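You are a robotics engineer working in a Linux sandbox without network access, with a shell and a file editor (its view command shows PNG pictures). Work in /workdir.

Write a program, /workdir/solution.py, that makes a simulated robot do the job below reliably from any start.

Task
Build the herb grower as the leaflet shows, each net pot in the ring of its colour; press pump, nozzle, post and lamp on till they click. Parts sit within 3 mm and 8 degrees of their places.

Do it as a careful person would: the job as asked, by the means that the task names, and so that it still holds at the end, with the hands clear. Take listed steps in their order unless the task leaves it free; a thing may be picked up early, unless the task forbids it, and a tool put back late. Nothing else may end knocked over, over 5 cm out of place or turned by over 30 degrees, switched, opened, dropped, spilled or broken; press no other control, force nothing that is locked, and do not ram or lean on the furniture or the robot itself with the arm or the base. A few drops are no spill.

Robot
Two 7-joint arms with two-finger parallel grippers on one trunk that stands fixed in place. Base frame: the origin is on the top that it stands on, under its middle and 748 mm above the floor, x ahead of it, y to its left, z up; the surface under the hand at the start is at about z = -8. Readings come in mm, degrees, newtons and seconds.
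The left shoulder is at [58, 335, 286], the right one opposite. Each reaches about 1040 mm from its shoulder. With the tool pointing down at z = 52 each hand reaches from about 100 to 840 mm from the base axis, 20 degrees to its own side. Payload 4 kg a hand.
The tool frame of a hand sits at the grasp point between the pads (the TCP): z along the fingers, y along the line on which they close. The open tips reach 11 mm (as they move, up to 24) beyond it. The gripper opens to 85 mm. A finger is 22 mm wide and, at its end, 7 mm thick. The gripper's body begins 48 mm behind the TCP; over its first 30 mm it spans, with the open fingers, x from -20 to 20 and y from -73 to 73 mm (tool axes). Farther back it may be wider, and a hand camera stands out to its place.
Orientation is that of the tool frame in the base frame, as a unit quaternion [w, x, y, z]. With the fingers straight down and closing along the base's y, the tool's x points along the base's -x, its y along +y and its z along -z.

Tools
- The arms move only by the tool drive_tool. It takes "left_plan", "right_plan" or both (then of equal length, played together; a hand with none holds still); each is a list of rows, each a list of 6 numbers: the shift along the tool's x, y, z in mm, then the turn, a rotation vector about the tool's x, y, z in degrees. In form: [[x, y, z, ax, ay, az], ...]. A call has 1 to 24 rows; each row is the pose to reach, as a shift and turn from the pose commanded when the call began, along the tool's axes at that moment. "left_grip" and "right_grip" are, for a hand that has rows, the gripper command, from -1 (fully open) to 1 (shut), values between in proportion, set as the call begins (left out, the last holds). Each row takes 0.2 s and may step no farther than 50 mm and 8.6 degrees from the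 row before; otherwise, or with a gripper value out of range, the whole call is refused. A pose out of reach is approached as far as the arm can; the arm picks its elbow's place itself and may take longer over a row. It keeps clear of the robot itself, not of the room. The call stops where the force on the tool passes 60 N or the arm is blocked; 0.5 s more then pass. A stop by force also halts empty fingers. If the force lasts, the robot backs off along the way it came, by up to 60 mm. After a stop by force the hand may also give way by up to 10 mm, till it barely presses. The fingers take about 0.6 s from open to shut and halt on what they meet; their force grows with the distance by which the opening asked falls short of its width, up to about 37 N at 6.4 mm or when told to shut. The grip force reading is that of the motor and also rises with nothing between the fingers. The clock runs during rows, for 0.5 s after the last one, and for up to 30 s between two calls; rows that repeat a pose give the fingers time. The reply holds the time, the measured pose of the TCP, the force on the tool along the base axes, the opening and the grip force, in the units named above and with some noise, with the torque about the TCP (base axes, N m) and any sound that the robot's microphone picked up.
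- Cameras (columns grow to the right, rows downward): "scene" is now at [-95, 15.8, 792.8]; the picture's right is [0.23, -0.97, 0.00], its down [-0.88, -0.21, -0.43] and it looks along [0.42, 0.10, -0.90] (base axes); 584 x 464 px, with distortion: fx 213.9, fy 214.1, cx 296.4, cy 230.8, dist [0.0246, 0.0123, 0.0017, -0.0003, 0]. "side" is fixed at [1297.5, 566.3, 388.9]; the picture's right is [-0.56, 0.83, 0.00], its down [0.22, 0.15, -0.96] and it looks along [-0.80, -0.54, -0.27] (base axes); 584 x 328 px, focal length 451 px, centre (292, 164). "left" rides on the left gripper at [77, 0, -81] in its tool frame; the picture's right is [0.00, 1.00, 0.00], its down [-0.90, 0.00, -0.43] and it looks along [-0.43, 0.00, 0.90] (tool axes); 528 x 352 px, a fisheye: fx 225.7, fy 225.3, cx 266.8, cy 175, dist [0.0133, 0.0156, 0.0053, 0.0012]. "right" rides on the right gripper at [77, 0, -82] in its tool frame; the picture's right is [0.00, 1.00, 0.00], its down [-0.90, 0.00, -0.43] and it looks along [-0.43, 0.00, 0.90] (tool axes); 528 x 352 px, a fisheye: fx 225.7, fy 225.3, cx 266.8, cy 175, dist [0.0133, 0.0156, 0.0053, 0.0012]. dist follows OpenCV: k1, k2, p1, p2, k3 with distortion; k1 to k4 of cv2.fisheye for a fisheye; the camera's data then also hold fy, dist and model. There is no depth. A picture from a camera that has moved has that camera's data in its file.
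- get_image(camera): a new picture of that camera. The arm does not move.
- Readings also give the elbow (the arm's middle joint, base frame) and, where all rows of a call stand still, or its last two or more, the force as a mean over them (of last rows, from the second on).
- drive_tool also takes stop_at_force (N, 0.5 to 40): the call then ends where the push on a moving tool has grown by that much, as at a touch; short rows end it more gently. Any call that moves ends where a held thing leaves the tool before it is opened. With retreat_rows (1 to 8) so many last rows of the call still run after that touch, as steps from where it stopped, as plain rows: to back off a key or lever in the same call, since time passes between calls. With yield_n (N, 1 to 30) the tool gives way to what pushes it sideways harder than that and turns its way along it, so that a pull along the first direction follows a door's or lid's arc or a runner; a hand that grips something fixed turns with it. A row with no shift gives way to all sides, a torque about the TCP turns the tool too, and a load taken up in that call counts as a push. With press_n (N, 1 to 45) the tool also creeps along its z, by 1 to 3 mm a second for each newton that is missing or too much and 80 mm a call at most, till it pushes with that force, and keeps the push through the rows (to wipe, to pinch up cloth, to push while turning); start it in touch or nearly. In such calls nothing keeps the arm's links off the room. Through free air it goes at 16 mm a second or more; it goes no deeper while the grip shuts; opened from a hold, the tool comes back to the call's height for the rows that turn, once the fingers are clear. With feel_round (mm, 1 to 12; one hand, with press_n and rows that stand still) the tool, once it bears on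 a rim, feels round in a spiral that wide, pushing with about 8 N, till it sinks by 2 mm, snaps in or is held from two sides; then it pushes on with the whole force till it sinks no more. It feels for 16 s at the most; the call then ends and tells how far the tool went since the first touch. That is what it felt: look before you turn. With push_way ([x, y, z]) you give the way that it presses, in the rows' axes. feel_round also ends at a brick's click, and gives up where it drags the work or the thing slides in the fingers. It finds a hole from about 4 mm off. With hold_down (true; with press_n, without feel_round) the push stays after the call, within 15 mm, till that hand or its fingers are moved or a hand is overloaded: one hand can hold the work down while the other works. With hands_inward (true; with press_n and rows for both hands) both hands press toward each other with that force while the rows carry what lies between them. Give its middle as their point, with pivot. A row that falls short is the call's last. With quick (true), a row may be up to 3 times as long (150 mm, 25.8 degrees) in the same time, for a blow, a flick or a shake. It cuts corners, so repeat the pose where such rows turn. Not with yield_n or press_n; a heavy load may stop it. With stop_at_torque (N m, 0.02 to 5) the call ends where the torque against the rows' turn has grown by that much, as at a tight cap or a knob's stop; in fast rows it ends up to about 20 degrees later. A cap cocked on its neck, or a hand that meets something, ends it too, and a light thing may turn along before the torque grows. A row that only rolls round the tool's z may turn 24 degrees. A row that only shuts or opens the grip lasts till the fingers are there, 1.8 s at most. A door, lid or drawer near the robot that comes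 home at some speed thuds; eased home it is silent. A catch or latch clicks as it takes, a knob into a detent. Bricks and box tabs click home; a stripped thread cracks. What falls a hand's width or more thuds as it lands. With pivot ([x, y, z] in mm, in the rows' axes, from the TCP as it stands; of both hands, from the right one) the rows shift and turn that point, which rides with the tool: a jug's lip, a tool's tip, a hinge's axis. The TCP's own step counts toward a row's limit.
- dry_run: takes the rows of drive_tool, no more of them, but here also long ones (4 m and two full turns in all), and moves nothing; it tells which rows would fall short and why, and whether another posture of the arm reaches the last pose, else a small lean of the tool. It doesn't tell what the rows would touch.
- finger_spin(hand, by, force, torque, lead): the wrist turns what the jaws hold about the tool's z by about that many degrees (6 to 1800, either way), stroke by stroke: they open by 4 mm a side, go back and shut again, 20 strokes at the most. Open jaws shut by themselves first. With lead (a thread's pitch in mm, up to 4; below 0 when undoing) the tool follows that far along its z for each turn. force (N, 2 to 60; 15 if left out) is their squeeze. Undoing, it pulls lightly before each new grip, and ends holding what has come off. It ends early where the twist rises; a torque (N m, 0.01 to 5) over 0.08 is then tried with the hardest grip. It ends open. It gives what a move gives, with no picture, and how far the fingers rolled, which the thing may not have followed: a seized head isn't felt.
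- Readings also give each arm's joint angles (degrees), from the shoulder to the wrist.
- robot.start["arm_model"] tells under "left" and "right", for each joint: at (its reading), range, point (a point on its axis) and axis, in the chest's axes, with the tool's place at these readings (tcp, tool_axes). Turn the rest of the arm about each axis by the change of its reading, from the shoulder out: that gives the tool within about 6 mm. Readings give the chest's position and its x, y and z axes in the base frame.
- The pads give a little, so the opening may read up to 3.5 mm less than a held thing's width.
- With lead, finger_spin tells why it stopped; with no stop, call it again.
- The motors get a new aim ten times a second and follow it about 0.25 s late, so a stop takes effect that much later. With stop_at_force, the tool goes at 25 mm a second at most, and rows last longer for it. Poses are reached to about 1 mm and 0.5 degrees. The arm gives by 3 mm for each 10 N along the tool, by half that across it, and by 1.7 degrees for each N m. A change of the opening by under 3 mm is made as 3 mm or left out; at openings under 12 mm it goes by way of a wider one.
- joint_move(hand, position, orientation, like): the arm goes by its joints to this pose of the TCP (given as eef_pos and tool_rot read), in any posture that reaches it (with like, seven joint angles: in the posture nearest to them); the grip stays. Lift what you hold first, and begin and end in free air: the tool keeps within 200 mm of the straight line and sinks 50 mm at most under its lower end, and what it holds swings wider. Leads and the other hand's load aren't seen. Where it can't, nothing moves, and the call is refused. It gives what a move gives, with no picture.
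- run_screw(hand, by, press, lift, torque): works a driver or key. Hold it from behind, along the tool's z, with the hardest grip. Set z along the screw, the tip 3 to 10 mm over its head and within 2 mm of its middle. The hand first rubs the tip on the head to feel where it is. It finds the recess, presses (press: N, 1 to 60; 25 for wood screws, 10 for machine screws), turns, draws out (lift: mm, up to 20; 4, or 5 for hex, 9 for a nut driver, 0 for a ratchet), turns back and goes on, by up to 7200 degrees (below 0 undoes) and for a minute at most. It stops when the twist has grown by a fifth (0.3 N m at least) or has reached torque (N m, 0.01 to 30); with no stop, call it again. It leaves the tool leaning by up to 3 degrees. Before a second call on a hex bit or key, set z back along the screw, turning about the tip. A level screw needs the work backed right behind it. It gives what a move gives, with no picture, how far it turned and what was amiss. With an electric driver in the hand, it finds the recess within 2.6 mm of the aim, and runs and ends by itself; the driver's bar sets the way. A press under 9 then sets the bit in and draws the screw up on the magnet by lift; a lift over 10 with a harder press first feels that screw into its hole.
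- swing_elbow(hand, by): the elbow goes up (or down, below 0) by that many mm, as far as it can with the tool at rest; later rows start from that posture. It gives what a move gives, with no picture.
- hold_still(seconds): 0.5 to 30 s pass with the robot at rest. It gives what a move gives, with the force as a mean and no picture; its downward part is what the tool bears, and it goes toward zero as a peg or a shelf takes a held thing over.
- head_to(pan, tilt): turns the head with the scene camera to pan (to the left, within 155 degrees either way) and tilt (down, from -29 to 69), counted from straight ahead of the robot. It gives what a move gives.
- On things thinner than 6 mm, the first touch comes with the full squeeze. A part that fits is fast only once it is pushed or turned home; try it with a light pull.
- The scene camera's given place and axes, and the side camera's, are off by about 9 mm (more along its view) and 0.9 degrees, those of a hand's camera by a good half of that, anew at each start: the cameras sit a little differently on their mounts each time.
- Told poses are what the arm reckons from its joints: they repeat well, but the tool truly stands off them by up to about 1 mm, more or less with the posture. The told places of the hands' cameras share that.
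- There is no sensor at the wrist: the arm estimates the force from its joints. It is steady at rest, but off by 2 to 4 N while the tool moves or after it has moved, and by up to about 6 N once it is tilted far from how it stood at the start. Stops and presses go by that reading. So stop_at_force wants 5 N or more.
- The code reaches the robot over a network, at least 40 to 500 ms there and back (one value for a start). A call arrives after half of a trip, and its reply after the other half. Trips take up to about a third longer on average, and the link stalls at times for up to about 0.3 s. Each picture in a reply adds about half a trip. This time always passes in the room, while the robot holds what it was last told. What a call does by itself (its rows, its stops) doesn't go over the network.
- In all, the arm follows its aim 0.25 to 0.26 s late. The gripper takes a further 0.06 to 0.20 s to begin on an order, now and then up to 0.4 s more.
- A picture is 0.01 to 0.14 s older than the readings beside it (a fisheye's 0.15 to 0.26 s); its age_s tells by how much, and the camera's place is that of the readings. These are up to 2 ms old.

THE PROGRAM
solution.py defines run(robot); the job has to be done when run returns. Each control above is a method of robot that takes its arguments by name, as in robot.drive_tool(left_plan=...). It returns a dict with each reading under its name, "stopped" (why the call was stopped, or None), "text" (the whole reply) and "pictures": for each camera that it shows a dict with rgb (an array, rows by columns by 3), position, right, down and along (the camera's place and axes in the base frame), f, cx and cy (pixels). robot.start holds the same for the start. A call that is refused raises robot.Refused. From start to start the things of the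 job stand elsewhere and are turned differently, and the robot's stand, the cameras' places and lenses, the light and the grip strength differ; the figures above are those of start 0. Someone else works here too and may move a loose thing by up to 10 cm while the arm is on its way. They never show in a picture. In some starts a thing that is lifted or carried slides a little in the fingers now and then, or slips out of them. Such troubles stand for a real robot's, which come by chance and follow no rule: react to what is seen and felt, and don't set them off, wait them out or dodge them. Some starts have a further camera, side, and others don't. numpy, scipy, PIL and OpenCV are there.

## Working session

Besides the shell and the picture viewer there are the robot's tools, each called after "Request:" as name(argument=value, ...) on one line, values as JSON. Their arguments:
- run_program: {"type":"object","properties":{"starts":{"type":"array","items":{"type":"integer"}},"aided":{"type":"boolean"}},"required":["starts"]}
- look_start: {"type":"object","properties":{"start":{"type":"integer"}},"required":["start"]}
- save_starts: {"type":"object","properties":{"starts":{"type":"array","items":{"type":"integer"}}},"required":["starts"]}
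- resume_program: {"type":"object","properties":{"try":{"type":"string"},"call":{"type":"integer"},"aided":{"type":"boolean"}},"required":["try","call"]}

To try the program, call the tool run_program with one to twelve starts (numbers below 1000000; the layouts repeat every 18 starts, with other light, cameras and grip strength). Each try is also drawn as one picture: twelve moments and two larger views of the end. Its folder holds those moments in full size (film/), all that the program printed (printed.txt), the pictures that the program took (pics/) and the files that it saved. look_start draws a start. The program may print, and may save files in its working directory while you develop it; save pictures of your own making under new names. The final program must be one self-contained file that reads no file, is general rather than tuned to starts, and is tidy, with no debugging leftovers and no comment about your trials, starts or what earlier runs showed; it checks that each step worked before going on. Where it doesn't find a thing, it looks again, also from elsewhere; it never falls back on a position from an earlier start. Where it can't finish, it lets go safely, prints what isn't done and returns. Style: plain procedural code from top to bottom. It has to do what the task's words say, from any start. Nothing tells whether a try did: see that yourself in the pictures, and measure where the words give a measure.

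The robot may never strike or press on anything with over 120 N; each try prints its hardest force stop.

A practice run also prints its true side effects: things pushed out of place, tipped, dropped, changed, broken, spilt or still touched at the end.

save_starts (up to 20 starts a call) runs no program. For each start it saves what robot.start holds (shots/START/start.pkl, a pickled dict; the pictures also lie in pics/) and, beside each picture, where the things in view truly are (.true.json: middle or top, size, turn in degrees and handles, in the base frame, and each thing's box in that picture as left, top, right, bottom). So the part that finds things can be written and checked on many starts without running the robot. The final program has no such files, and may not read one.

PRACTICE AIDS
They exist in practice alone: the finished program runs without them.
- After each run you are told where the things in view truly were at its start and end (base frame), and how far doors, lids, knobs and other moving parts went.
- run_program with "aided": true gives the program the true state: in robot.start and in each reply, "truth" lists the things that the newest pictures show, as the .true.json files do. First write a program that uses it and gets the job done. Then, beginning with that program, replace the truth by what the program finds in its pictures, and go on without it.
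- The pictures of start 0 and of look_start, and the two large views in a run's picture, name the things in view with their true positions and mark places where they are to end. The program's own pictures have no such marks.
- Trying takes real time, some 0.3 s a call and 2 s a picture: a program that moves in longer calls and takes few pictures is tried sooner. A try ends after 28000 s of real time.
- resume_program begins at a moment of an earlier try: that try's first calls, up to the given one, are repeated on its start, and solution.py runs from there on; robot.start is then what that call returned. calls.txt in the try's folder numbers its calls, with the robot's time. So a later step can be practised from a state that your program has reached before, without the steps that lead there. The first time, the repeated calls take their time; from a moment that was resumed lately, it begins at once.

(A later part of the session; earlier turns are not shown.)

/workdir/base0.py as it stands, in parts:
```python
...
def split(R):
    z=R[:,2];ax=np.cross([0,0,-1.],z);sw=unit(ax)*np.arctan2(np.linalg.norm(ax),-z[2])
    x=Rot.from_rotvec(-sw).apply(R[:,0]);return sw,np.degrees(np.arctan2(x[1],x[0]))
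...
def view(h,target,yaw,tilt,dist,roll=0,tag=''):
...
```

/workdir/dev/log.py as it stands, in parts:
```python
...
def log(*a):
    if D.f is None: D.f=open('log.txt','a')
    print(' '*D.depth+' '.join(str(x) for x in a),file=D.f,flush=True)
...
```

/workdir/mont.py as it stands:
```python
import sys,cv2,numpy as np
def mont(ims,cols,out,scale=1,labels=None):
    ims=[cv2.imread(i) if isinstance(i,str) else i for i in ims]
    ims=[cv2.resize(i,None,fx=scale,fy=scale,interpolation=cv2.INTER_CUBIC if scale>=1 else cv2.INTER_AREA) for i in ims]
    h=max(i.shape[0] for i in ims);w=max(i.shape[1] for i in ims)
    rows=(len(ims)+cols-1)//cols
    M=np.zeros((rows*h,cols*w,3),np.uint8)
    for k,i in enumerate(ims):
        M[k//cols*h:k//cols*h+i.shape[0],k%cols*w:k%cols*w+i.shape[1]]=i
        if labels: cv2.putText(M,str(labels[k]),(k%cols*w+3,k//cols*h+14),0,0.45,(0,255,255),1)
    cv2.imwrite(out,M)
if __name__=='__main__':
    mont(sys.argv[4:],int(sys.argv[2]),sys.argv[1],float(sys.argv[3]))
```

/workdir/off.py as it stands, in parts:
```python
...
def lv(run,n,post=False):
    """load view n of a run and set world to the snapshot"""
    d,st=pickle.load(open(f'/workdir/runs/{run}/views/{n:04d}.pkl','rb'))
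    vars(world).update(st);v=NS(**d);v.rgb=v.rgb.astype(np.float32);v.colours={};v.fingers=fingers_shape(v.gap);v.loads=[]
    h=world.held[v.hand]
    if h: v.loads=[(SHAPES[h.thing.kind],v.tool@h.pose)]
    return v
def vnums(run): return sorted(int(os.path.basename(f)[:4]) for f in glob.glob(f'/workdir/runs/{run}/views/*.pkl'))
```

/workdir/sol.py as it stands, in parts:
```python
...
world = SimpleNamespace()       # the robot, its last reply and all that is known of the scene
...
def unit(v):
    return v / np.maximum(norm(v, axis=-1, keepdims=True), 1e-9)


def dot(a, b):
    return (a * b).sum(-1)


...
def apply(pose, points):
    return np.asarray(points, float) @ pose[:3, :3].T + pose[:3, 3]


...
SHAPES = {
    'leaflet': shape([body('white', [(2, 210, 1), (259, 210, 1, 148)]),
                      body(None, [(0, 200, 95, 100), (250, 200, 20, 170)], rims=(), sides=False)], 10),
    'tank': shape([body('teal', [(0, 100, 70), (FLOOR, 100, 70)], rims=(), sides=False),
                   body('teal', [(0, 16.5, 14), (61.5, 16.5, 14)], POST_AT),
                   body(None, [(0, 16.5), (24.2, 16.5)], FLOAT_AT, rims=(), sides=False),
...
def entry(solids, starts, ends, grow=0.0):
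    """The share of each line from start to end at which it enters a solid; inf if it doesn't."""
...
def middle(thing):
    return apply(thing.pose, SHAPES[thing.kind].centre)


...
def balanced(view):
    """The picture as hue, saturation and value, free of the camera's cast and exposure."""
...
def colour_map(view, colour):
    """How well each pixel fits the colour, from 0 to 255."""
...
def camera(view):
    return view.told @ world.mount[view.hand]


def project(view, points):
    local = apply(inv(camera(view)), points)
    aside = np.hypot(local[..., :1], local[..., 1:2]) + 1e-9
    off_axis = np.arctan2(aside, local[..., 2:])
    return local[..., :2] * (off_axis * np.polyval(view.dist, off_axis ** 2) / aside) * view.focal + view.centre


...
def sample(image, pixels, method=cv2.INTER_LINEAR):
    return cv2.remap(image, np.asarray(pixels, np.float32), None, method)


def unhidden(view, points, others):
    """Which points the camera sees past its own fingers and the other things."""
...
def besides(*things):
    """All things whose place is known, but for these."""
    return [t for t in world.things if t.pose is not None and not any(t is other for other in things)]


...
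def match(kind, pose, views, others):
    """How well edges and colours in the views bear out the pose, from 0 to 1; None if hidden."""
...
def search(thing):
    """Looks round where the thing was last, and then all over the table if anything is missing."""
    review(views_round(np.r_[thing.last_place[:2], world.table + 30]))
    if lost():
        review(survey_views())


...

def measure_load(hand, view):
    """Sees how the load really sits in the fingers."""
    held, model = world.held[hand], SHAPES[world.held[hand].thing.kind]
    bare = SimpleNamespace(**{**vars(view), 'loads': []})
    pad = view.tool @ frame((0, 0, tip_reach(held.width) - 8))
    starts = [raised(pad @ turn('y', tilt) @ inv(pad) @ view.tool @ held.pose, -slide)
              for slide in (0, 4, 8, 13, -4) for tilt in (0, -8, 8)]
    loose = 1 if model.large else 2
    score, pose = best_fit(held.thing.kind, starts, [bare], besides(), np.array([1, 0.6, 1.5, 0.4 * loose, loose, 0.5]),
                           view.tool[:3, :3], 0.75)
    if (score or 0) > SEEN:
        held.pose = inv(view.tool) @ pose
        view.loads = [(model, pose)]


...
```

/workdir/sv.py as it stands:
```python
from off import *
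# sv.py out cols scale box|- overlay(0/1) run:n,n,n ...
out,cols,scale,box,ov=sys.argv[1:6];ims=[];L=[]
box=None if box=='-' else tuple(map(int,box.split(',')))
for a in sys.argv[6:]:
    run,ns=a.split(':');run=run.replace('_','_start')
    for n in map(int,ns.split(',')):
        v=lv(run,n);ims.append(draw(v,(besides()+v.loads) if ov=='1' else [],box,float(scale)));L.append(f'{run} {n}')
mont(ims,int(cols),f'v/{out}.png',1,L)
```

Request:
run_program(starts=[6,16,15,4])

```text
start 6: the program ran to its end; ended at 226 s after 123 calls; force stops 0; side effects: none; picture: runs/012_start6/film.png
truly, at the start (base frame, mm): herb grower tank middle [461.0, -33.0, 32.0], turned 88.0 degrees; filter block middle [697.0, 161.0, 14.0], turned 154.0 degrees; level float middle [553.0, 192.0, 38.0], turned 170.0 degrees; planting deck middle [349.0, 354.0, 11.0], turned 95.0 degrees; green net pot middle [718.0, 336.0, 20.0], turned -9.0 degrees; peat pellet middle [608.0, -62.0, 23.0], turned 170.0 degrees; seedling dome middle [640.0, 166.0, 13.0], turned 80.0 degrees; yellow net pot middle [707.0, 266.0, 20.0], turned -15.0 degrees; peat pellet middle [502.0, 290.0, 23.0], turned -132.0 degrees; seedling dome middle [566.0, 98.0, 13.0], turned 170.0 degrees; purple net pot middle [552.0, -223.0, 20.0], turned -154.0 degrees; peat pellet middle [608.0, -130.0, 23.0], turned 176.0 degrees; seedling dome middle [449.0, -205.0, 13.0], turned 80.0 degrees; red net pot middle [655.0, 94.0, 20.0], turned 138.0 degrees; peat pellet middle [591.0, -172.0, 23.0], turned 86.0 degrees; seedling dome middle [507.0, 109.0, 13.0], turned 170.0 degrees
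truly, at the end (base frame, mm): herb grower tank middle [459.0, -32.0, 32.0], turned 88.0 degrees; filter block middle [515.0, -35.0, 18.0], turned 66.0 degrees; level float middle [429.0, -31.0, 42.0], turned -110.0 degrees; planting deck middle [349.0, 354.0, 11.0], turned 95.0 degrees; green net pot middle [718.0, 336.0, 20.0], turned -9.0 degrees; peat pellet middle [608.0, -62.0, 23.0], turned 170.0 degrees; seedling dome middle [640.0, 166.0, 13.0], turned 80.0 degrees; yellow net pot middle [707.0, 266.0, 20.0], turned -15.0 degrees; peat pellet middle [502.0, 290.0, 23.0], turned -132.0 degrees; seedling dome middle [566.0, 98.0, 13.0], turned 170.0 degrees; purple net pot middle [552.0, -223.0, 20.0], turned -154.0 degrees; peat pellet middle [608.0, -130.0, 23.0], turned 176.0 degrees; seedling dome middle [449.0, -205.0, 13.0], turned 80.0 degrees; red net pot middle [655.0, 94.0, 20.0], turned 138.0 degrees; peat pellet middle [591.0, -172.0, 23.0], turned 86.0 degrees; seedling dome middle [507.0, 109.0, 13.0], turned 170.0 degrees
Not done: filter

start 16: the program ran to its end; ended at 690 s after 410 calls; force stops 0; side effects: herb grower bung is still touched; picture: runs/012_start16/film.png
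truly, at the start (base frame, mm): herb grower tank middle [451.0, -15.0, 34.0], turned 74.0 degrees; filter block middle [696.0, 231.0, 16.0], turned 170.0 degrees; level float middle [685.0, 131.0, 40.0], turned -37.0 degrees; planting deck middle [423.0, 360.0, 13.0], turned 80.0 degrees; green net pot middle [704.0, 378.0, 22.0], turned 65.0 degrees; peat pellet middle [612.0, -220.0, 25.0], turned 97.0 degrees; seedling dome middle [633.0, 199.0, 15.0], turned 84.0 degrees; yellow net pot middle [695.0, 299.0, 22.0], turned -1.0 degrees; peat pellet middle [585.0, 214.0, 25.0], turned 174.0 degrees; seedling dome middle [566.0, 125.0, 15.0], turned 174.0 degrees; purple net pot middle [535.0, -183.0, 22.0], turned -6.0 degrees; peat pellet middle [565.0, -245.0, 25.0], turned -35.0 degrees; seedling dome middle [475.0, -188.0, 15.0], turned 84.0 degrees; red net pot middle [627.0, 129.0, 22.0], turned -6.0 degrees; peat pellet middle [605.0, -46.0, 25.0], turned 0.0 degrees; seedling dome middle [506.0, 131.0, 15.0], turned 174.0 degrees
truly, at the end (base frame, mm): herb grower tank middle [448.0, -14.0, 34.0], turned 74.0 degrees; filter block middle [451.0, -54.0, 20.0], turned 74.0 degrees; level float middle [418.0, -5.0, 44.0], turned -28.0 degrees; planting deck middle [461.0, -17.0, 74.0], turned 74.0 degrees; green net pot middle [470.0, -83.0, 63.0], turned -123.0 degrees; peat pellet middle [444.0, 51.0, 70.0], turned -135.0 degrees; seedling dome middle [470.0, -83.0, 91.0], turned -93.0 degrees; yellow net pot middle [504.0, 34.0, 63.0], turned -99.0 degrees; peat pellet middle [410.0, -66.0, 70.0], turned 173.0 degrees; seedling dome middle [504.0, 34.0, 91.0], turned -68.0 degrees; purple net pot middle [411.0, -65.0, 63.0], turned -13.0 degrees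; peat pellet middle [504.0, 34.0, 70.0], turned -18.0 degrees; seedling dome middle [411.0, -65.0, 91.0], turned -60.0 degrees; red net pot middle [444.0, 51.0, 63.0], turned -111.0 degrees; peat pellet middle [470.0, -83.0, 70.0], turned 117.0 degrees; seedling dome middle [444.0, 51.0, 91.0], turned -170.0 degrees
, line 1008, in review
    near = [v for v in nearest_views(views, middle(thing), 5) if norm(camera(v)[:3, 3] - middle(thing)) < 480]
                                            ~~~~~~^^^^^^^
  File "solution.py", line 229, in middle
    return apply(thing.pose, SHAPES[thing.kind].centre)
  File "solution.py", line 46, in apply
    return np.asarray(points, float) @ pose[:3, :3].T + pose[:3, 3]
                                       ~~~~^^^^^^^^
TypeError: 'NoneType' object is not subscriptable

start 15: the program ran to its end; ended at 333 s after 142 calls; force stops 0; side effects: none; picture: runs/012_start15/film.png
truly, at the start (base frame, mm): herb grower tank middle [508.0, -100.0, 34.0], turned 80.0 degrees; filter block middle [712.0, 84.0, 16.0], turned 87.0 degrees; level float middle [677.0, -115.0, 40.0], turned 53.0 degrees; planting deck middle [329.0, 315.0, 13.0], turned 50.0 degrees; green net pot middle [739.0, 314.0, 22.0], turned -5.0 degrees; peat pellet middle [635.0, -56.0, 25.0], turned 161.0 degrees; seedling dome middle [661.0, 127.0, 15.0], turned 79.0 degrees; yellow net pot middle [711.0, 200.0, 22.0], turned -34.0 degrees; peat pellet middle [609.0, 148.0, 25.0], turned 164.0 degrees; seedling dome middle [588.0, 59.0, 15.0], turned 169.0 degrees; purple net pot middle [531.0, -245.0, 22.0], turned -11.0 degrees; peat pellet middle [614.0, -165.0, 25.0], turned 171.0 degrees; seedling dome middle [470.0, -244.0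, 15.0], turned 79.0 degrees; red net pot middle [649.0, 58.0, 22.0], turned -11.0 degrees; peat pellet middle [576.0, -291.0, 25.0], turned -77.0 degrees; seedling dome middle [527.0, 67.0, 15.0], turned 163.0 degrees
truly, at the end (base frame, mm): herb grower tank middle [432.0, -66.0, 34.0], turned 80.0 degrees; filter block middle [712.0, 84.0, 16.0], turned 87.0 degrees; level float middle [677.0, -115.0, 40.0], turned 53.0 degrees; planting deck middle [329.0, 315.0, 13.0], turned 50.0 degrees; green net pot middle [739.0, 314.0, 22.0], turned -5.0 degrees; peat pellet middle [635.0, -56.0, 25.0], turned 161.0 degrees; seedling dome middle [661.0, 127.0, 15.0], turned 79.0 degrees; yellow net pot middle [711.0, 200.0, 22.0], turned -34.0 degrees; peat pellet middle [609.0, 148.0, 25.0], turned 164.0 degrees; seedling dome middle [588.0, 59.0, 15.0], turned 169.0 degrees; purple net pot middle [531.0, -245.0, 22.0], turned -11.0 degrees; peat pellet middle [614.0, -165.0, 25.0], turned 171.0 degrees; seedling dome middle [470.0, -244.0, 15.0], turned 79.0 degrees; red net pot middle [649.0, 58.0, 22.0], turned -11.0 degrees; peat pellet middle [576.0, -291.0, 25.0], turned -77.0 degrees; seedling dome middle [527.0, 67.0, 15.0], turned 163.0 degrees
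Not done: nozzle

start 4: the program ran to its end; ended at 659 s after 384 calls; force stops 0; side effects: herb grower bung is still touched; picture: runs/012_start4/film.png
truly, at the start (base frame, mm): herb grower tank middle [479.0, -15.0, 34.0], turned 87.0 degrees; filter block middle [689.0, 232.0, 16.0], turned -162.0 degrees; level float middle [538.0, 212.0, 40.0], turned 177.0 degrees; planting deck middle [428.0, 326.0, 13.0], turned 80.0 degrees; green net pot middle [692.0, 374.0, 22.0], turned -11.0 degrees; peat pellet middle [644.0, -173.0, 25.0], turned -40.0 degrees; seedling dome middle [628.0, 198.0, 15.0], turned 87.0 degrees; yellow net pot middle [678.0, 312.0, 22.0], turned -3.0 degrees; peat pellet middle [578.0, 210.0, 25.0], turned 177.0 degrees; seedling dome middle [564.0, 121.0, 15.0], turned 177.0 degrees; purple net pot middle [550.0, -189.0, 22.0], turned -3.0 degrees; peat pellet middle [651.0, -95.0, 25.0], turned -84.0 degrees; seedling dome middle [489.0, -196.0, 15.0], turned 87.0 degrees; red net pot middle [640.0, 137.0, 22.0], turned -7.0 degrees; peat pellet middle [599.0, -191.0, 25.0], turned 87.0 degrees; seedling dome middle [504.0, 124.0, 15.0], turned 177.0 degrees
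truly, at the end (base frame, mm): herb grower tank middle [479.0, -15.0, 34.0], turned 87.0 degrees; filter block middle [491.0, -53.0, 20.0], turned 87.0 degrees; level float middle [449.0, -14.0, 44.0], turned 46.0 degrees; planting deck middle [493.0, -16.0, 74.0], turned 87.0 degrees; green net pot middle [517.0, -78.0, 63.0], turned -85.0 degrees; peat pellet middle [517.0, -78.0, 70.0], turned 97.0 degrees; seedling dome middle [461.0, 46.0, 91.0], turned -159.0 degrees; yellow net pot middle [523.0, 43.0, 63.0], turned 159.0 degrees; peat pellet middle [455.0, -75.0, 70.0], turned 67.0 degrees; seedling dome middle [518.0, -77.0, 91.0], turned 141.0 degrees; purple net pot middle [455.0, -75.0, 63.0], turned 111.0 degrees; peat pellet middle [524.0, 42.0, 70.0], turned -24.0 degrees; seedling dome middle [454.0, -75.0, 91.0], turned 53.0 degrees; red net pot middle [461.0, 45.0, 63.0], turned 87.0 degrees; peat pellet middle [461.0, 46.0, 70.0], turned 168.0 degrees; seedling dome middle [523.0, 43.0, 91.0], turned 131.0 degrees
Not done: cap
```

```bash
cd /workdir && cat > lg.py <<'EOF'
import sys,re
# lg.py run step-regex [max lines] [skip] [-b brief]
run=sys.argv[1].replace('_','_start');pat=sys.argv[2];n=int(sys.argv[3]) if len(sys.argv)>3 else 60;skip=int(sys.argv[4]) if len(sys.argv)>4 else 0;b='-b' in sys.argv
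on=False;out=[];kind=''
for l in open(f'/workdir/runs/{run}/log.txt'):
    l=l.rstrip()
    if l.startswith('====='): kind=l[6:].split(' call')[0];on=bool(re.search(pat,l)) or (on and pat[0]=='#')
    elif pat[0]=='#' and (l.strip().startswith(pat+' ') or l.strip().startswith('view '+pat[1:]+' ')): on=True
    if not on or l.startswith('FINAL') or l.strip().startswith(('>take','>put','<press','>sits')): continue
    m=re.match(r'\s*<track (.*?) (True|None|False)',l)
    if m and m[2]!='False' and m[1] not in(kind,'tank','deck','post'): continue
    if b and (l.strip().startswith('#') and not re.search('STOP|HEARD|REF',l) or (m and m[2]!='False')): continue
    l=re.sub(r' \d+\.\ds drive','',l).replace('-0.0','0').replace(' 0.0',' 0').replace('|0.0','|0').replace('(left hand): ','').replace('(right hand): ','').replace('measure_load','load').replace(' None ',' ')
    out.append(re.sub(r'(?<=\S)  +',' ',l)[:170])
print('\n'.join(out[skip:skip+n]));print('(%d lines)'%len(out))
EOF
python lg.py 012_4 'pump|nozzle' 75 12; python lg.py 012_4 cap 42
```

```text
 #44 l n6 [426.7 135.9 123.9 |-0.1 0.1 y-88.5] F [ 0.6 0.5 -2.6] gap 42.0/38
<take True
 #45 l n13 [492.8 -14.0 122.0 |0.2 -0.1 y-2.5] F [-0.3 1.3 -1.3] gap 42.0/38
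 view 46 left
 <load left 0.61 [493.0 -13.9 86.8 |0.5 -1.1 y-92.5] in tool d [-0.6 -0.1 -0.4] rot [ 0.2 1. -0.1]
 <track tank True 0.75 [491.7 -15.1 -0.9 |0 0 y86.9] d[-0.6 1.3 -0.3 |0 0 y-0.4]
 #47 l n3 [492.3 -15.1 121.8 |-0.3 0.8 y-3.1] F [ 0.5 1.6 -1.7] gap 42.0/38
 #48 l n6 [492.3 -14.8 54.3 |-0.3 0.8 y-3.1] F [-0.5 -0.2 -0.3] gap 42.0/38
 view 49 left
 <load left 0.49 [490.9 -14.9 19.6 |0 2.0 y-93.1] in tool d [-0.2 -0.2 -0.5] rot [-0. -2.2 -0. ]
 <track tank True 0.81 [491.5 -14.9 -0.7 |0 0 y87.0] d[0.2 0.2 0.3 |0 0 y0.1]
 #50 l n3 [492.1 -14.6 50.4 |0 -1.0 y-3.1] F [-0.8 0.6 0. ] gap 42.0/38
 #51 l n8 [492.1 -15.0 40.5 |0 -1.0 y-3.1] F [-1.2 1.1 1.6] gap 42.0/39 STOP row 8 touch
 >press left 39.06 22
  #52 l n2 [492.2 -15.0 40.3 |-0.1 -0.9 y-3.1] F [-2.1 2. 6.2] gap 42.0/38
  #53 l n2 [492.2 -15.1 40.2 |-0.1 -0.8 y-3.1] F [-3.7 3.3 11.7] gap 42.0/38
  #54 l n2 [492.2 -15.1 40.1 |-0.3 -0.9 y-3.1] F [-4.8 3.5 16.5] gap 42.0/39
  #55 l n2 [492.2 -15.1 40.0 |-0.3 -1.0 y-3.0] F [-5.3 4.8 21.4] gap 42.0/38
  #56 l n2 [492.0 -15.0 40.0 |-0.3 -1.1 y-3.0] F [-6.2 5.6 24.8] gap 42.0/38
  #57 l n3 [491.6 -14.5 40.5 |-0.1 -1.0 y-3.1] F [-0.6 0.1 3. ] gap 42.0/38
 >press left 35.06
  #58 l n2 [491.6 -14.4 40.2 |-0.1 -1.1 y-3.1] F [-0.3 0.6 7.7] gap 42.0/38
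  #59 l n2 [492.1 -14.7 40.1 |-0.3 -1.0 y-3.1] F [-1.6 1.6 13. ] gap 42.0/38
  #60 l n2 [492.0 -15.0 40.0 |-0.3 -1.0 y-3.1] F [-3.4 2.6 18.2] gap 42.0/39
  #61 l n2 [491.9 -14.9 39.9 |-0.4 -1.1 y-3.0] F [-4.3 3.1 22.8] gap 42.0/38
  #62 l n2 [492.0 -14.7 39.0 |-0.3 -1.0 y-3.1] F [-5.7 3.9 26.2] gap 42.0/39 HEARD snap
  #63 l n3 [491.8 -14.4 39.0 |-0.3 -1.0 y-3.0] F [ 0.6 -0.9 5.2] gap 42.0/38
 #64 l n1 [491.7 -14.4 38.9 |-0.3 -1.0 y-3.0] F [-1.3 0.3 0.8] gap 60.1/0
 #65 l n5 [490.6 -13.4 104.5 |-0.3 -1.0 y-3.1] F [ 0.6 0.7 -2.6] gap 60.1/0
<put True
view 66 left
 <track tank True 0.74 [492.0 -14.6 -1.1 |0 0 y87.0] d[0.3 -0.5 -0.4 |0 0 y0.0]
<sits_right (0.59, [0.8 0.9 0.6 |1.5 -1.1 y-0.5])
===== nozzle call 66 table -0.6
<plan_move nozzle PLAN nozzle right cost 0.7 seat True gaps 28/46/46 from [637.8 -19.6 38.2 |0 0 y63.4] to [492.0 -14.6 72.7 |0 0 y97.0]
 #67 l n17 [400.0 540.3 301.4 |-0.1 0.2 y-49.8] F [-0.1 -0.5 -0.4] gap 60.1/0
 #68 r n18 [637.4 -19.9 97.2 |-0.2 0 y63.6] F [-3.4 -0.8 -0.8] gap 85.3/0
 view 69 right
 <track nozzle True 0.78 [637.6 -20.9 -0.6 |0 0 y3.2] d[-0.3 -1.3 0 |0 0 y-0.2]
 <track tank True 0.77 [490.1 -15.9 -1.1 |0 0 y87.1] d[-1.4 1.8 0 |0 0 y0.1]
 #70 r n3 [637.8 -21.1 92.5 |-0.1 0.1 y63.1] F [-2.6 0.6 1.5] gap 46.3/0
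 #71 r n13 [637.3 -20.9 38.2 |-0.1 0.1 y63.1] F [-2.3 -1.3 1.3] gap 46.3/0
 #72 r n1 [637.3 -20.9 38.4 |-0.1 0.1 y63.1] F [-2.4 -1.3 1.4] gap 27.6/34
 #73 r n6 [637.8 -21.0 126.5 |-0.1 0.1 y63.1] F [-1.1 -0.3 0. ] gap 27.6/35
<take True
 #74 r n7 [489.0 -16.1 126.5 |0.2 -0.1 y96.8] F [-1.1 2.2 -1.8] gap 27.6/34
 view 75 right
 <load right 0.79 [489.3 -15.1 87.9 |0.9 0.1 y36.9] in tool d [ 0.6 0.1 -0.4] rot [ 0.1 0.5 -0. ]
 <track tank True 0.61 [494.2 -15.6 -1.2 |0 0 y87.0] d[0.5 -4.0 -0.2 |0 0 y-0.1]
 #76 r n3 [494.4 -15.8 126.4 |-0.7 0.1 y97.2] F [-3.6 1.5 -2.8] gap 27.6/35
 #77 r n4 [493.3 -16.1 92.8 |-0.5 -0.4 y96.6] F [-3.1 -0.7 -0.2] gap 27.6/35
 view 78 right
 <load right 0.77 [493.5 -15.6 55.0 |0.1 -0.3 y36.7] in tool d [ 0. -0.4 -0.8] rot [-0. -0. 0.]
 <track tank True 0.56 [493.3 -16.0 -1.0 |0 0 y87.0] d[-0.4 0.9 0.3 |0 0 y0]
 #79 r n3 [494.1 -16.9 89.4 |-0.7 0.2 y96.6] F [-1.8 -0.9 -0.8] gap 27.6/34
 #80 r n2 [492.9 -16.4 89.4 |-0.7 0.2 y96.6] F [-1.5 -1.3 -0.4] gap 27.6/34
 #81 r n10 [493.5 -15.9 80.1 |-0.7 0.2 y96.6] F [-2.1 -0.3 0.1] gap 27.6/35 STOP row 7 touch
 >press right 72.88 22
  #82 r n2 [493.3 -15.9 80.1 |-0.6 0 y96.6] F [-1.1 -0.3 3.6] gap 27.6/34
  #83 r n2 [493.5 -15.9 80.1 |-0.7 0.1 y96.7] F [-4.1 -2.1 9.5] gap 27.6/34
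  #84 r n2 [493.4 -16.0 79.1 |-0.5 0 y96.8] F [-3.1 -1.1 12.7] gap 27.6/34
  #85 r n2 [493.7 -16.0 78.2 |-0.5 0 y96.8] F [-4.4 -1.8 16.9] gap 27.6/35
  #86 r n2 [493.3 -16.3 74.5 |-0.5 0 y96.8] F [-3.2 -1.8 15.8] gap 27.6/34 HEARD snap
  #87 r n3 [493.0 -16.6 74.5 |-0.5 0 y96.6] F [0. 1.8 2.9] gap 27.6/35
 #88 r n1 [492.6 -17.3 73.7 |-1.0 -0.1 y96.6] F [ 0.3 0.6 -1.1] gap 46.3/0
 #89 r n4 [492.2 -17.1 109.5 |-1.0 -0.2 y96.7] F [-0.9 -1.5 -2.3] gap 46.3/0
<put True
view 90 right
 <track tank True 0.59 [492.9 -16.5 -1.0 |0 0 y86.9] d[-0.5 0.4 -0.1 |0 0 y-0.1]
<sits_right (0.84, [-0.5 0.1 1.5 |-0.4 1.1 y0.6])
(82 lines)
===== cap call 352 table -0.6
<plan_move cap PLAN cap left cost 0.8 seat True gaps 34/52/44 from [643.8 69.0 32.2 |0 0 y-15.2] to [527.9 -17.8 97.6 |0 0 y7.1]
 #353 l n9 [643.3 69.1 97.7 |0.1 0.2 y-15.1] F [-1. 1. -0.5] gap 84.8/0
 view 354 left
 <track cap True 0.82 [643.0 70.1 -0.6 |0 0 y15.9] d[-0.5 1.3 0 |0 0 y1.1]
 <track tank None [491.0 -18.1 -1.1 |0 0 y86.8] d[0.0 0 0 |0 0 y0.0]
 <track post True 0.47 [397.1 177.8 9.4 |3.3 89.9 y87.9] d[-0.3 0 -1.7 |0 0.6 y0.0]
 #355 l n3 [643.2 69.7 92.9 |0.1 0.1 y-14.3] F [ 0. -0.2 0.6] gap 51.9/0
 #356 l n15 [643.8 69.7 32.7 |0.1 0.1 y-14.3] F [0.2 0.1 1.1] gap 51.9/0
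 #357 l n1 [643.6 69.9 32.5 |-0.4 -0.1 y-14.1] F [ 0.3 -0.1 0.1] gap 34.0/34
 #358 l n6 [643.8 69.5 120.8 |-0.4 -0.1 y-14.1] F [-0.6 0. -1.3] gap 34.0/36
<take True
 #359 l n6 [528.4 -18.3 143.9 |-0.1 0.1 y6.9] F [ 1.5 1.2 -1. ] gap 34.0/35
 view 360 left
 <load left 0.83 [527.5 -17.9 110.6 |0.2 0 y37.0] in tool d [-0.1 -0.3 0.3] rot [-0.1 0.3 -0. ]
 <track deck False 0.26 [492.0 -16.0 61.7 |0 0 y87.1] d[0.0 0 0 |0 0 y0]
 #361 l n4 [527.9 -17.3 173.5 |-0.1 0.1 y6.9] F [ 0.5 0.3 -1.2] gap 34.0/35
 >search tank
  #362 l n18 [398.2 539.9 300.0 |0.2 -0.4 y-49.5] F [ 0.6 -0.6 -0.5] gap 34.0/35
  #363 r n17 [451.6 21.8 209.0 |-0.2 -0.3 y124.6] F [-3.1 -2. 0.8] gap 85.3/0
  view 364 right
  #365 r n13 [513.0 13.0 209.0 |0.1 0.4 y40.1] F [-2.1 -1.3 -0.1] gap 85.3/0
  view 366 right
  #367 r n13 [510.4 -50.9 209.8 |0 -0.3 y-44.8] F [-0.9 0.1 -1.2] gap 85.3/0
  view 368 right
  <track tank True 0.39 [493.0 -17.1 -1.1 |0 0 y87.0] d[1.1 -2.0 0 |0 0 y0.3]
  <track post True 0.67 [399.0 178.8 9.4 |4.4 89.9 y87.2] d[1.1 0 1.9 |0 -0.7 y0.0]
 <search cpu2.4
<put False cpu2.8
<plan_move cap PLAN cap left cost 0.9 seat True gaps 34/39/44 from hand to [529.9 -18.9 95.3 |-0.3 0.1 y27.0]
 #369 l n18 [511.6 44.7 151.5 |-1.1 -0.2 y18.1] F [-2.3 7.8 -0.8] gap 34.0/35
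 view 370 left
 <load left 0.84 [510.9 43.9 118.6 |-0.8 -0.5 y48.1] in tool d [-0.1 0.4 -0.4] rot [-0.1 0.2 0. ]
 <track deck True 0.78 [492.1 -17.1 61.0 |0 0 y86.7] d[-0.1 0.9 2.1 |0 0 y-0.3]
<put False
<plan_move cap PLAN cap left cost 0.9 seat True gaps 34/39/44 from hand to [529.0 -18.8 97.0 |-0.3 0.2 y26.6]
 #371 l n4 [511.6 44.8 151.7 |-1.2 -0.2 y18.1] F [-2.2 7.8 -0.7] gap 34.0/34
 view 372 left
 <load left 0.83 [510.9 44.0 118.9 |-1.0 -0.5 y48.2] in tool d [ 0. 0. -0.1] rot [-0. -0. -0.]
 <track deck True 0.85 [492.1 -16.0 61.6 |0 0 y86.9] d[1.1 0.1 0.6 |0 0 y0.2]
<put False
<plan_move cap PLAN cap left cost 0.9 seat True gaps 34/39/44 from hand to [528.9 -17.5 97.5 |-0.3 0.2 y26.8]
(74 lines)
```

```bash
cd /workdir && python lg.py 012_6 'float|filter' 40 0 -b; python lg.py 012_15 'nozzle' 40 0 -b;  python lg.py 012_16 'cap' 12 0 -b; python lg.py 012_4 'float|filter|deck|pot|pellet|dome' 200 0 -b | grep -E '==|STOP|HEARD|sits|False|press|search' | cut -c1-120
```

```text
===== float call 91 table -2.3
<plan_move float PLAN float left cost 0.3 seat True gaps 8/26/21 from [553.5 192.9 86.1 |0 0 y-74.0] to [429.0 -30.9 88.8 |0 0 y7.7]
 view 93 left
<take True
 view 99 left
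 <load left 0.68 [429.1 -31.6 83.7 |0.5 0.6 y77.5] in tool d [-0.1 0.6 -0.1] rot [ 0.5 -0.8 -0. ]
 view 102 left
 <load left 0.74 [429.0 -29.8 30.0 |0.5 -0.2 y77.5] in tool d [0.2 0.1 0.4] rot [0.3 0.2 0. ]
 #104 l n13 [427.4 -29.3 90.7 |-1.1 -0.4 y7.2] F [-0.4 -0.2 1.8] gap 8.1/36 STOP row 13 touch
<put True
view 107 left
<sits_right (0.74, [-1.2 -0.6 0.2 |-0.8 0.7 y-0.2])
===== filter call 107 table -2.3
<plan_move filter PLAN filter left cost 1.1 seat True gaps 34/52/44 from [696.6 161.6 38.0 |0 0 y-25.7] to [471.3 -69.8 40.3 |0 0 y-92.3]
 view 109 left
<take True
 #115 l n11 [474.3 -65.0 126.0 |0.3 -0.3 y-91.4] F [ 2.2 0.8 -0.7] gap 29.6/0 HEARD thud STOP row 10 the held thing left the tool
<put False
>search filter
 view 118 left
 view 120 left
 view 122 left
<search cpu8.2
<plan_move filter cpu1.7
END calls 123 clock 225.6 real 258 cpu 39
(25 lines)
===== nozzle call 141 table 0.2
<plan_move nozzle cpu1.7
END calls 142 clock 332.9 real 355 cpu 62
(3 lines)
===== cap call 393 table -0.1
<plan_move cap PLAN cap left cost 0.8 seat True gaps 34/52/44 from [628.2 75.1 32.7 |0 0 y-57.0] to [495.9 -26.4 97.8 |0 0 y14.1]
 view 395 left
<take True
 view 402 left
 <load left 0.81 [493.3 -27.6 108.6 |-0.1 -1.0 y74.2] in tool d [-0.6 -0.2 -0.2] rot [-0.3 0.5 -0. ]
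 <track deck False 07 [458.9 -17.6 59.1 |0 0 y73.9] d[0.0 0 0 |0 0 y0.0]
 >search tank
  view 406 right
  view 408 right
  view 410 right
  <track tank False 0.32 [458.9 -17.6 -0.9 |0 0 y73.9] d[0 0 0 |0 0 y0.0]
(49 lines)
===== float call 90 table -0.6
 #107 l n14 [448.7 -12.5 92.1 |0.8 -0.5 y-92.8] F [0.3 0.2 1.3] gap 8.0/39 STOP row 14 touch
<sits_right (0.65, [-0.2 -1.4 -0.1 |-0.5 0.4 y0.2])
===== filter call 110 table -0.6
<sits_right (0.84, [1.4 0 0.9 |0.7 -3.2 y0.5])
===== deck call 126 table -0.6
 #140 l n13 [489.1 -15.4 97.8 |0 0 y-3.0] F [-1.1 0.6 1.1] gap 9.9/38 STOP row 12 touch
 >press left 95.42 11
<sits_right (0.83, [0 -0.1 2.8 |0.2 0.1 y0])
===== purple pot call 146 table -0.6
 #161 r n18 [454.4 -75.2 99.5 |-0.9 0.4 y67.0] F [-2.6 -1.9 1.7] gap 34.4/18 STOP row 18 touch
<sits_right (0.75, [0.5 0 0.2 |0.5 -0.5 y0.3])
===== red pot call 164 table -0.6
<sits_right (0.68, [0 0.4 0.1 |0.6 -1.0 y0.4])
===== green pot call 182 table -0.6
<sits_right (0.69, [0 0.5 -0.4 |0.3 0 y0.8])
===== yellow pot call 198 table -0.6
<sits_right (0.68, [0.1 0.3 -0.4 |0.3 -0.1 y-0.6])
===== pellet call 216 table -0.6
<sits_right (0.70, [1.6 0.6 0.5 |1.8 -1.5 y-0.1])
===== pellet call 233 table -0.6
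<sits_right (0.75, [-0.9 1.0 -0.1 |0.6 0.1 y1.4])
===== pellet call 250 table -0.6
<sits_right (0.79, [0.0 1.5 -0.2 |2.3 -1.1 y-0.7])
===== pellet call 267 table -0.6
<sits_right (0.82, [1.3 1.4 0 |1.8 -2.3 y0.1])
===== dome call 283 table -0.6
<sits_right (0.68, [0.6 -0.4 1.0 |-0.4 -2.1 y-2.0])
===== dome call 301 table -0.6
<sits_right (0.75, [0.3 -0.4 0 |-1.4 -0.5 y-3.0])
===== dome call 319 table -0.6
<sits_right (0.66, [1.3 -1.0 -0.1 |-1.5 -3.4 y3.1])
===== dome call 336 table -0.6
<sits_right (0.61, [0.7 -1.4 0.1 |-3.9 -1.4 y-1.8])
```

```bash
cd /workdir && python lg.py 012_15 'pump' 40 0 -b | cut -c1-140; python sv.py a 3 1 - 1 012_6:118,120 012_4:360,350 012_16:402 012_15:141
```

```text
===== pump call 37 table 0.2
<plan_move pump PLAN pump left cost 6.3 seat False gaps 42/60/60 from [427.2 74.5 29.4 |23.0 -19.3 y-130.0] to [423.0 -472.7 27.8 |-60.0 0 y
 view 39 left
 <track tank False 03 [522.0 -103.5 0.2 |0 0 y80.0] d[0.0 0 0 |0 0 y0.0]
 >search tank
  view 42 left
  view 44 left
  view 46 left
  <track tank False 03 [522.0 -103.5 0.2 |0 0 y80.0] d[0.0 0 0 |0 0 y0.0]
  <track pump False 0.10 [444.1 95.6 16.2 |69.6 -57.0 y-39.3] d[0.0 0 0 |0 0 y0.0]
 <search cpu11.6
<take False cpu11.9
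<plan_move pump PLAN pump left cost 11.6 seat False gaps 42/60/60 from [434.6 83.9 29.7 |-10.5 10.7 y50.9] to [507.0 464.7 31.0 |-15.0 0 y90
 view 49 left
 <track pump False 0.17 [444.5 96.6 15.0 |69.8 -57.0 y-40.9] d[0.0 0 0 |0 0 y0]
 >search pump
  view 52 left
  view 54 left
  view 56 left
  <track nozzle False 0.12 [610.5 -213.1 0.2 |0 0 y0.8] d[0.0 0 0 |0 0 y0]
 <search cpu4.3
<take False cpu4.6
<plan_move pump PLAN pump left cost 11.6 seat False gaps 42/60/60 from [434.7 83.8 29.7 |-10.5 10.7 y50.9] to [507.0 464.7 31.0 |-15.0 0 y90
 view 60 left
 <track pump False 0.18 [444.5 96.5 15.0 |69.7 -57.0 y-40.9] d[0.0 0 0 |0 0 y0.0]
 <track tank False 0.32 [446.0 -68.8 0.1 |0.3 0.5 y80.2] d[0.0 0 0 |0 0 y0]
 <track dome False 0.37 [527.1 67.6 0.2 |0 0 y2.4] d[0.0 0 0 |0 0 y0]
 >search dome
  view 63 left
  view 65 left
  view 68 left
 <search cpu2.9
<take False cpu3.3
<plan_move pump PLAN pump left cost 11.6 seat False gaps 42/60/60 from [434.4 83.5 29.7 |-10.4 10.8 y50.5] to [509.9 454.0 31.0 |13.0 7.5 y-
 view 71 left
 <track pump False 0.18 [444.3 96.1 15.0 |69.3 -57.5 y-41.3] d[0 0 0 |0 0 y0.0]
 <track tank False 0.35 [445.4 -68.6 0.1 |0.3 0.5 y80.1] d[0 0 0 |0 0 y0]
<take True
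 view 77 left
 <load left 0.90 [516.1 440.9 102.6 |-76.4 -43.6 y-148.8] in tool d [-1.4 0.2 -0.5] rot [-1.2 -2.1 0.5]
(74 lines)Traceback (most recent call last):
  File "/workdir/sv.py", line 8, in <module>
    v=lv(run,n);ims.append(draw(v,(besides()+v.loads) if ov=='1' else [],box,float(scale)));L.append(f'{run} {n}')
  File "/workdir/off.py", line 45, in lv
    d,st=pickle.load(open(f'/workdir/runs/{run}/views/{n:04d}.pkl','rb'))
                     ~~~~^^^^^^^^^^^^^^^^^^^^^^^^^^^^^^^^^^^^^^^^^^^^^^^
FileNotFoundError: [Errno 2] No such file or directory: '/workdir/runs/012_start4/views/0350.pkl'
```

```bash
cd /workdir && sed -i 's/        v=lv(run,n);ims/        n=min(vnums(run),key=lambda k:abs(k-n));v=lv(run,n);ims/' sv.py; python sv.py a 3 1 - 1 012_6:118,120 012_4:360 012_16:402 012_15:49,52,54,56,141
```

```text
(no output)
```

View /workdir/v/a.png

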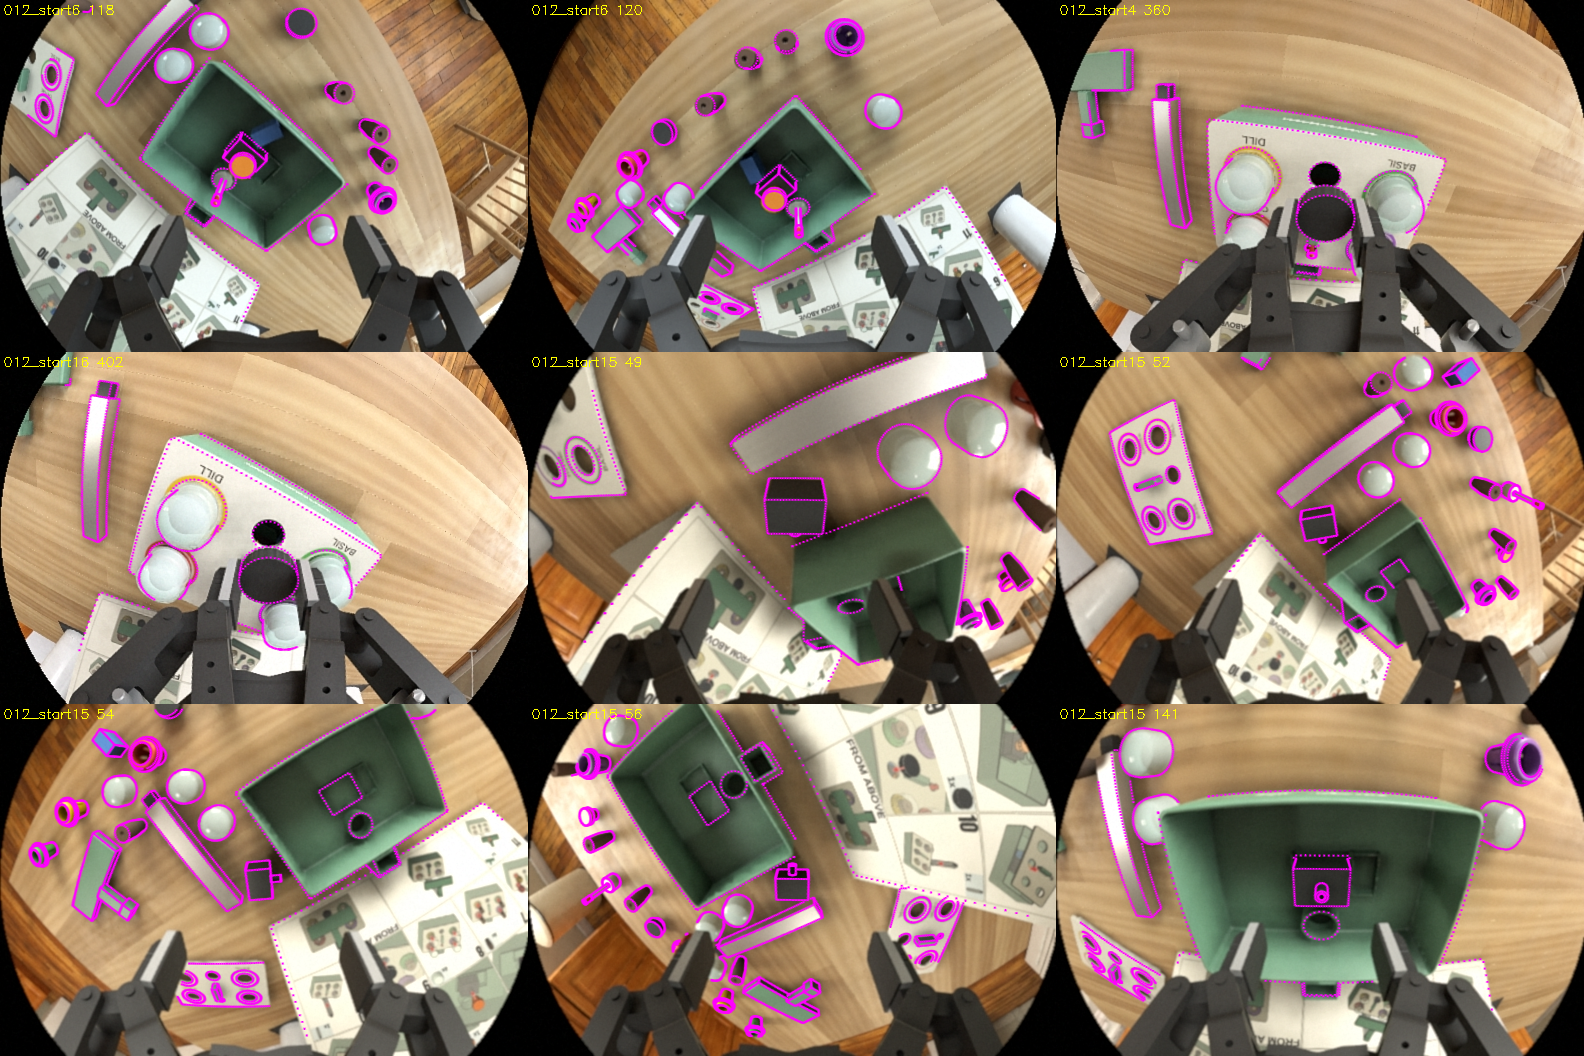

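```bash
cd /workdir && cat > t8.py <<'EOF'
from off import *
import collections
def shades(kind,pose,view,others):
    model=SHAPES[kind];eye=apply(inv(pose),camera(view)[:3,3]);colour,skin=next(iter(model.skins.items()))
    p=skin[dot(unit(eye-skin[:,0]),skin[:,1])>.4,0];p=apply(pose,p[np.isinf(entry(model.solids,eye,p,-.1))]);p=p[unhidden(view,p,others)]
    if not len(p): return None
    uv=project(view,p)[None]
    return sample(colour_map(view,colour),uv).mean()/255,sample(colour_map(view,'wood'),uv).mean()/255,np.median(sample(view.hsv,uv,cv2.INTER_NEAREST)[0],0),np.median(sample(view.rgb,uv)[0],0),len(p)
R=collections.defaultdict(list)
for run in sys.argv[1:]:
    run=run.replace('_','_start')
    for n in vnums(run)[15:]:
        v=lv(run,n);v.hsv=balanced(v)
        for t in besides():
            if norm(middle(t)-camera(v)[:3,3])<400 and (not t.seat or t.kind=='deck'):
                r=shades(t.kind,t.pose,v,besides(t))
                if r: R[t.kind].append((*r,run[9:],n,v.light))
    print(run,{h:np.median(c,0) for h,c in world.casts.items()})
for k,r in R.items():
    c=np.array([x[0] for x in r]);print(k,len(r),'bad %.2f'%(c<.45).mean(),'wood>.5 %.2f'%np.mean([x[1]>.5 for x in r]))
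    for x in sorted([x for x in r if x[0]<.4],key=lambda x:x[0])[::max(1,(c<.4).sum()//3)][:3]: print('    %.2f w%.2f'%x[:2],x[2],x[3].astype(int),*x[4:7],int(x[7]))
EOF
python t8.py 012_4 012_6 012_15 012_16
```

```text
012_start4 {'left': array([1.22, 1.  , 0.71], dtype=float32), 'right': array([1.17, 1.  , 0.74], dtype=float32)}
012_start6 {'left': array([1.14, 1.  , 0.76], dtype=float32), 'right': array([1.19, 1.  , 0.74], dtype=float32)}
012_start15 {'left': array([1.22, 1.  , 0.7 ], dtype=float32), 'right': array([1.14, 1.  , 0.74], dtype=float32)}
012_start16 {'left': array([1.2 , 1.  , 0.74], dtype=float32), 'right': array([1.29, 1.  , 0.75], dtype=float32)}
tank 164 bad 0.09 wood>.5 0.02
    0.00 w0.01 [55.13  0.28 63.29] [54 54 39] 1 4 128 113
    0.00 w0.63 [ 35.05   0.36 110.67] [115 103  78] 3 16 378 138
    0.12 w0.24 [ 70.41   0.22 132.69] [154 137 103] 4 16 292 151
deck 122 bad 0.07 wood>.5 0.04
    0.00 w0.00 [83.36  0.45  7.04] [6 7 3] 1 4 360 150
    0.10 w0.15 [29.47  0.39 98.94] [111  68  61] 3 16 406 147
    0.31 w0.25 [ 29.64   0.21 109.62] [142 114 103] 3 16 341 165
post 128 bad 0.02 wood>.5 0.03
    0.00 w1.00 [27.78  0.47 98.3 ] [91 70 49] 1 16 241 127
    0.06 w0.90 [26.29  0.29 93.93] [81 70 59] 1 16 210 118
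pump 26 bad 0.35 wood>.5 0.12
    0.02 w0.00 [142.83   0.25 126.73] [104 140 110] 36 15 46 148
    0.20 w0.51 [26.43  0.35 52.59] [44 36 28] 10 15 93 117
    0.20 w0.14 [27.72  0.34 41.01] [39 32 24] 5 15 71 130
nozzle 19 bad 0.26 wood>.5 0.05
    0.00 w0.98 [ 28.42   0.34 126.66] [118  97  73] 32 15 120 126
    0.13 w0.08 [ 22.09   0.46 268.23] [245 185 139] 36 6 39 129
    0.17 w0.04 [ 21.03   0.51 311.16] [248 167 117] 27 16 39 107
cap 122 bad 0.17 wood>.5 0.01
    0.00 w0.00 [32.15  0.39 34.58] [37 31 22] 1 4 49 151
    0.00 w0.02 [268.52   0.03 190.05] [165 165 161] 30 4 338 118
    0.04 w0.05 [-11.73   0.04 121.15] [128 118 118] 30 16 343 135
red pot 53 bad 0.00 wood>.5 0.00
float 23 bad 0.09 wood>.5 0.09
    0.00 w1.00 [32.52  0.33 93.2 ] [99 85 62] 3 15 46 148
    0.32 w0.14 [ 21.74   0.26 112.7 ] [148 124 106] 3 16 46 180
pellet 270 bad 0.04 wood>.5 0.02
    0.02 w0.14 [29.67  0.5  39.34] [44 36 24] 1 6 99 163
    0.23 w0.20 [27.25  0.46 41.82] [44 35 25] 12 6 107 153
    0.31 w0.15 [26.62  0.43 39.78] [40 33 24] 6 6 51 146
dome 388 bad 0.01 wood>.5 0.00
    0.00 w0.00 [-2.11  0.05 80.64] [56 54 52] 5 4 105 94
    0.00 w0.00 [13.77  0.06 78.06] [59 57 53] 1 4 110 102
lamp 52 bad 0.02 wood>.5 0.00
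purple pot 57 bad 0.02 wood>.5 0.00
    0.16 w0.00 [145.78   0.14 145.41] [139 123 137] 6 4 75 143
filter 15 bad 0.00 wood>.5 0.00
leaflet 13 bad 0.00 wood>.5 0.00
green pot 14 bad 0.14 wood>.5 0.00
    0.37 w0.00 [ 92.44   0.25 119.81] [ 85 105  68] 36 15 88 119
    0.39 w0.00 [ 93.05   0.26 126.2 ] [ 97 115  77] 35 15 101 119
yellow pot 18 bad 0.00 wood>.5 0.00
```

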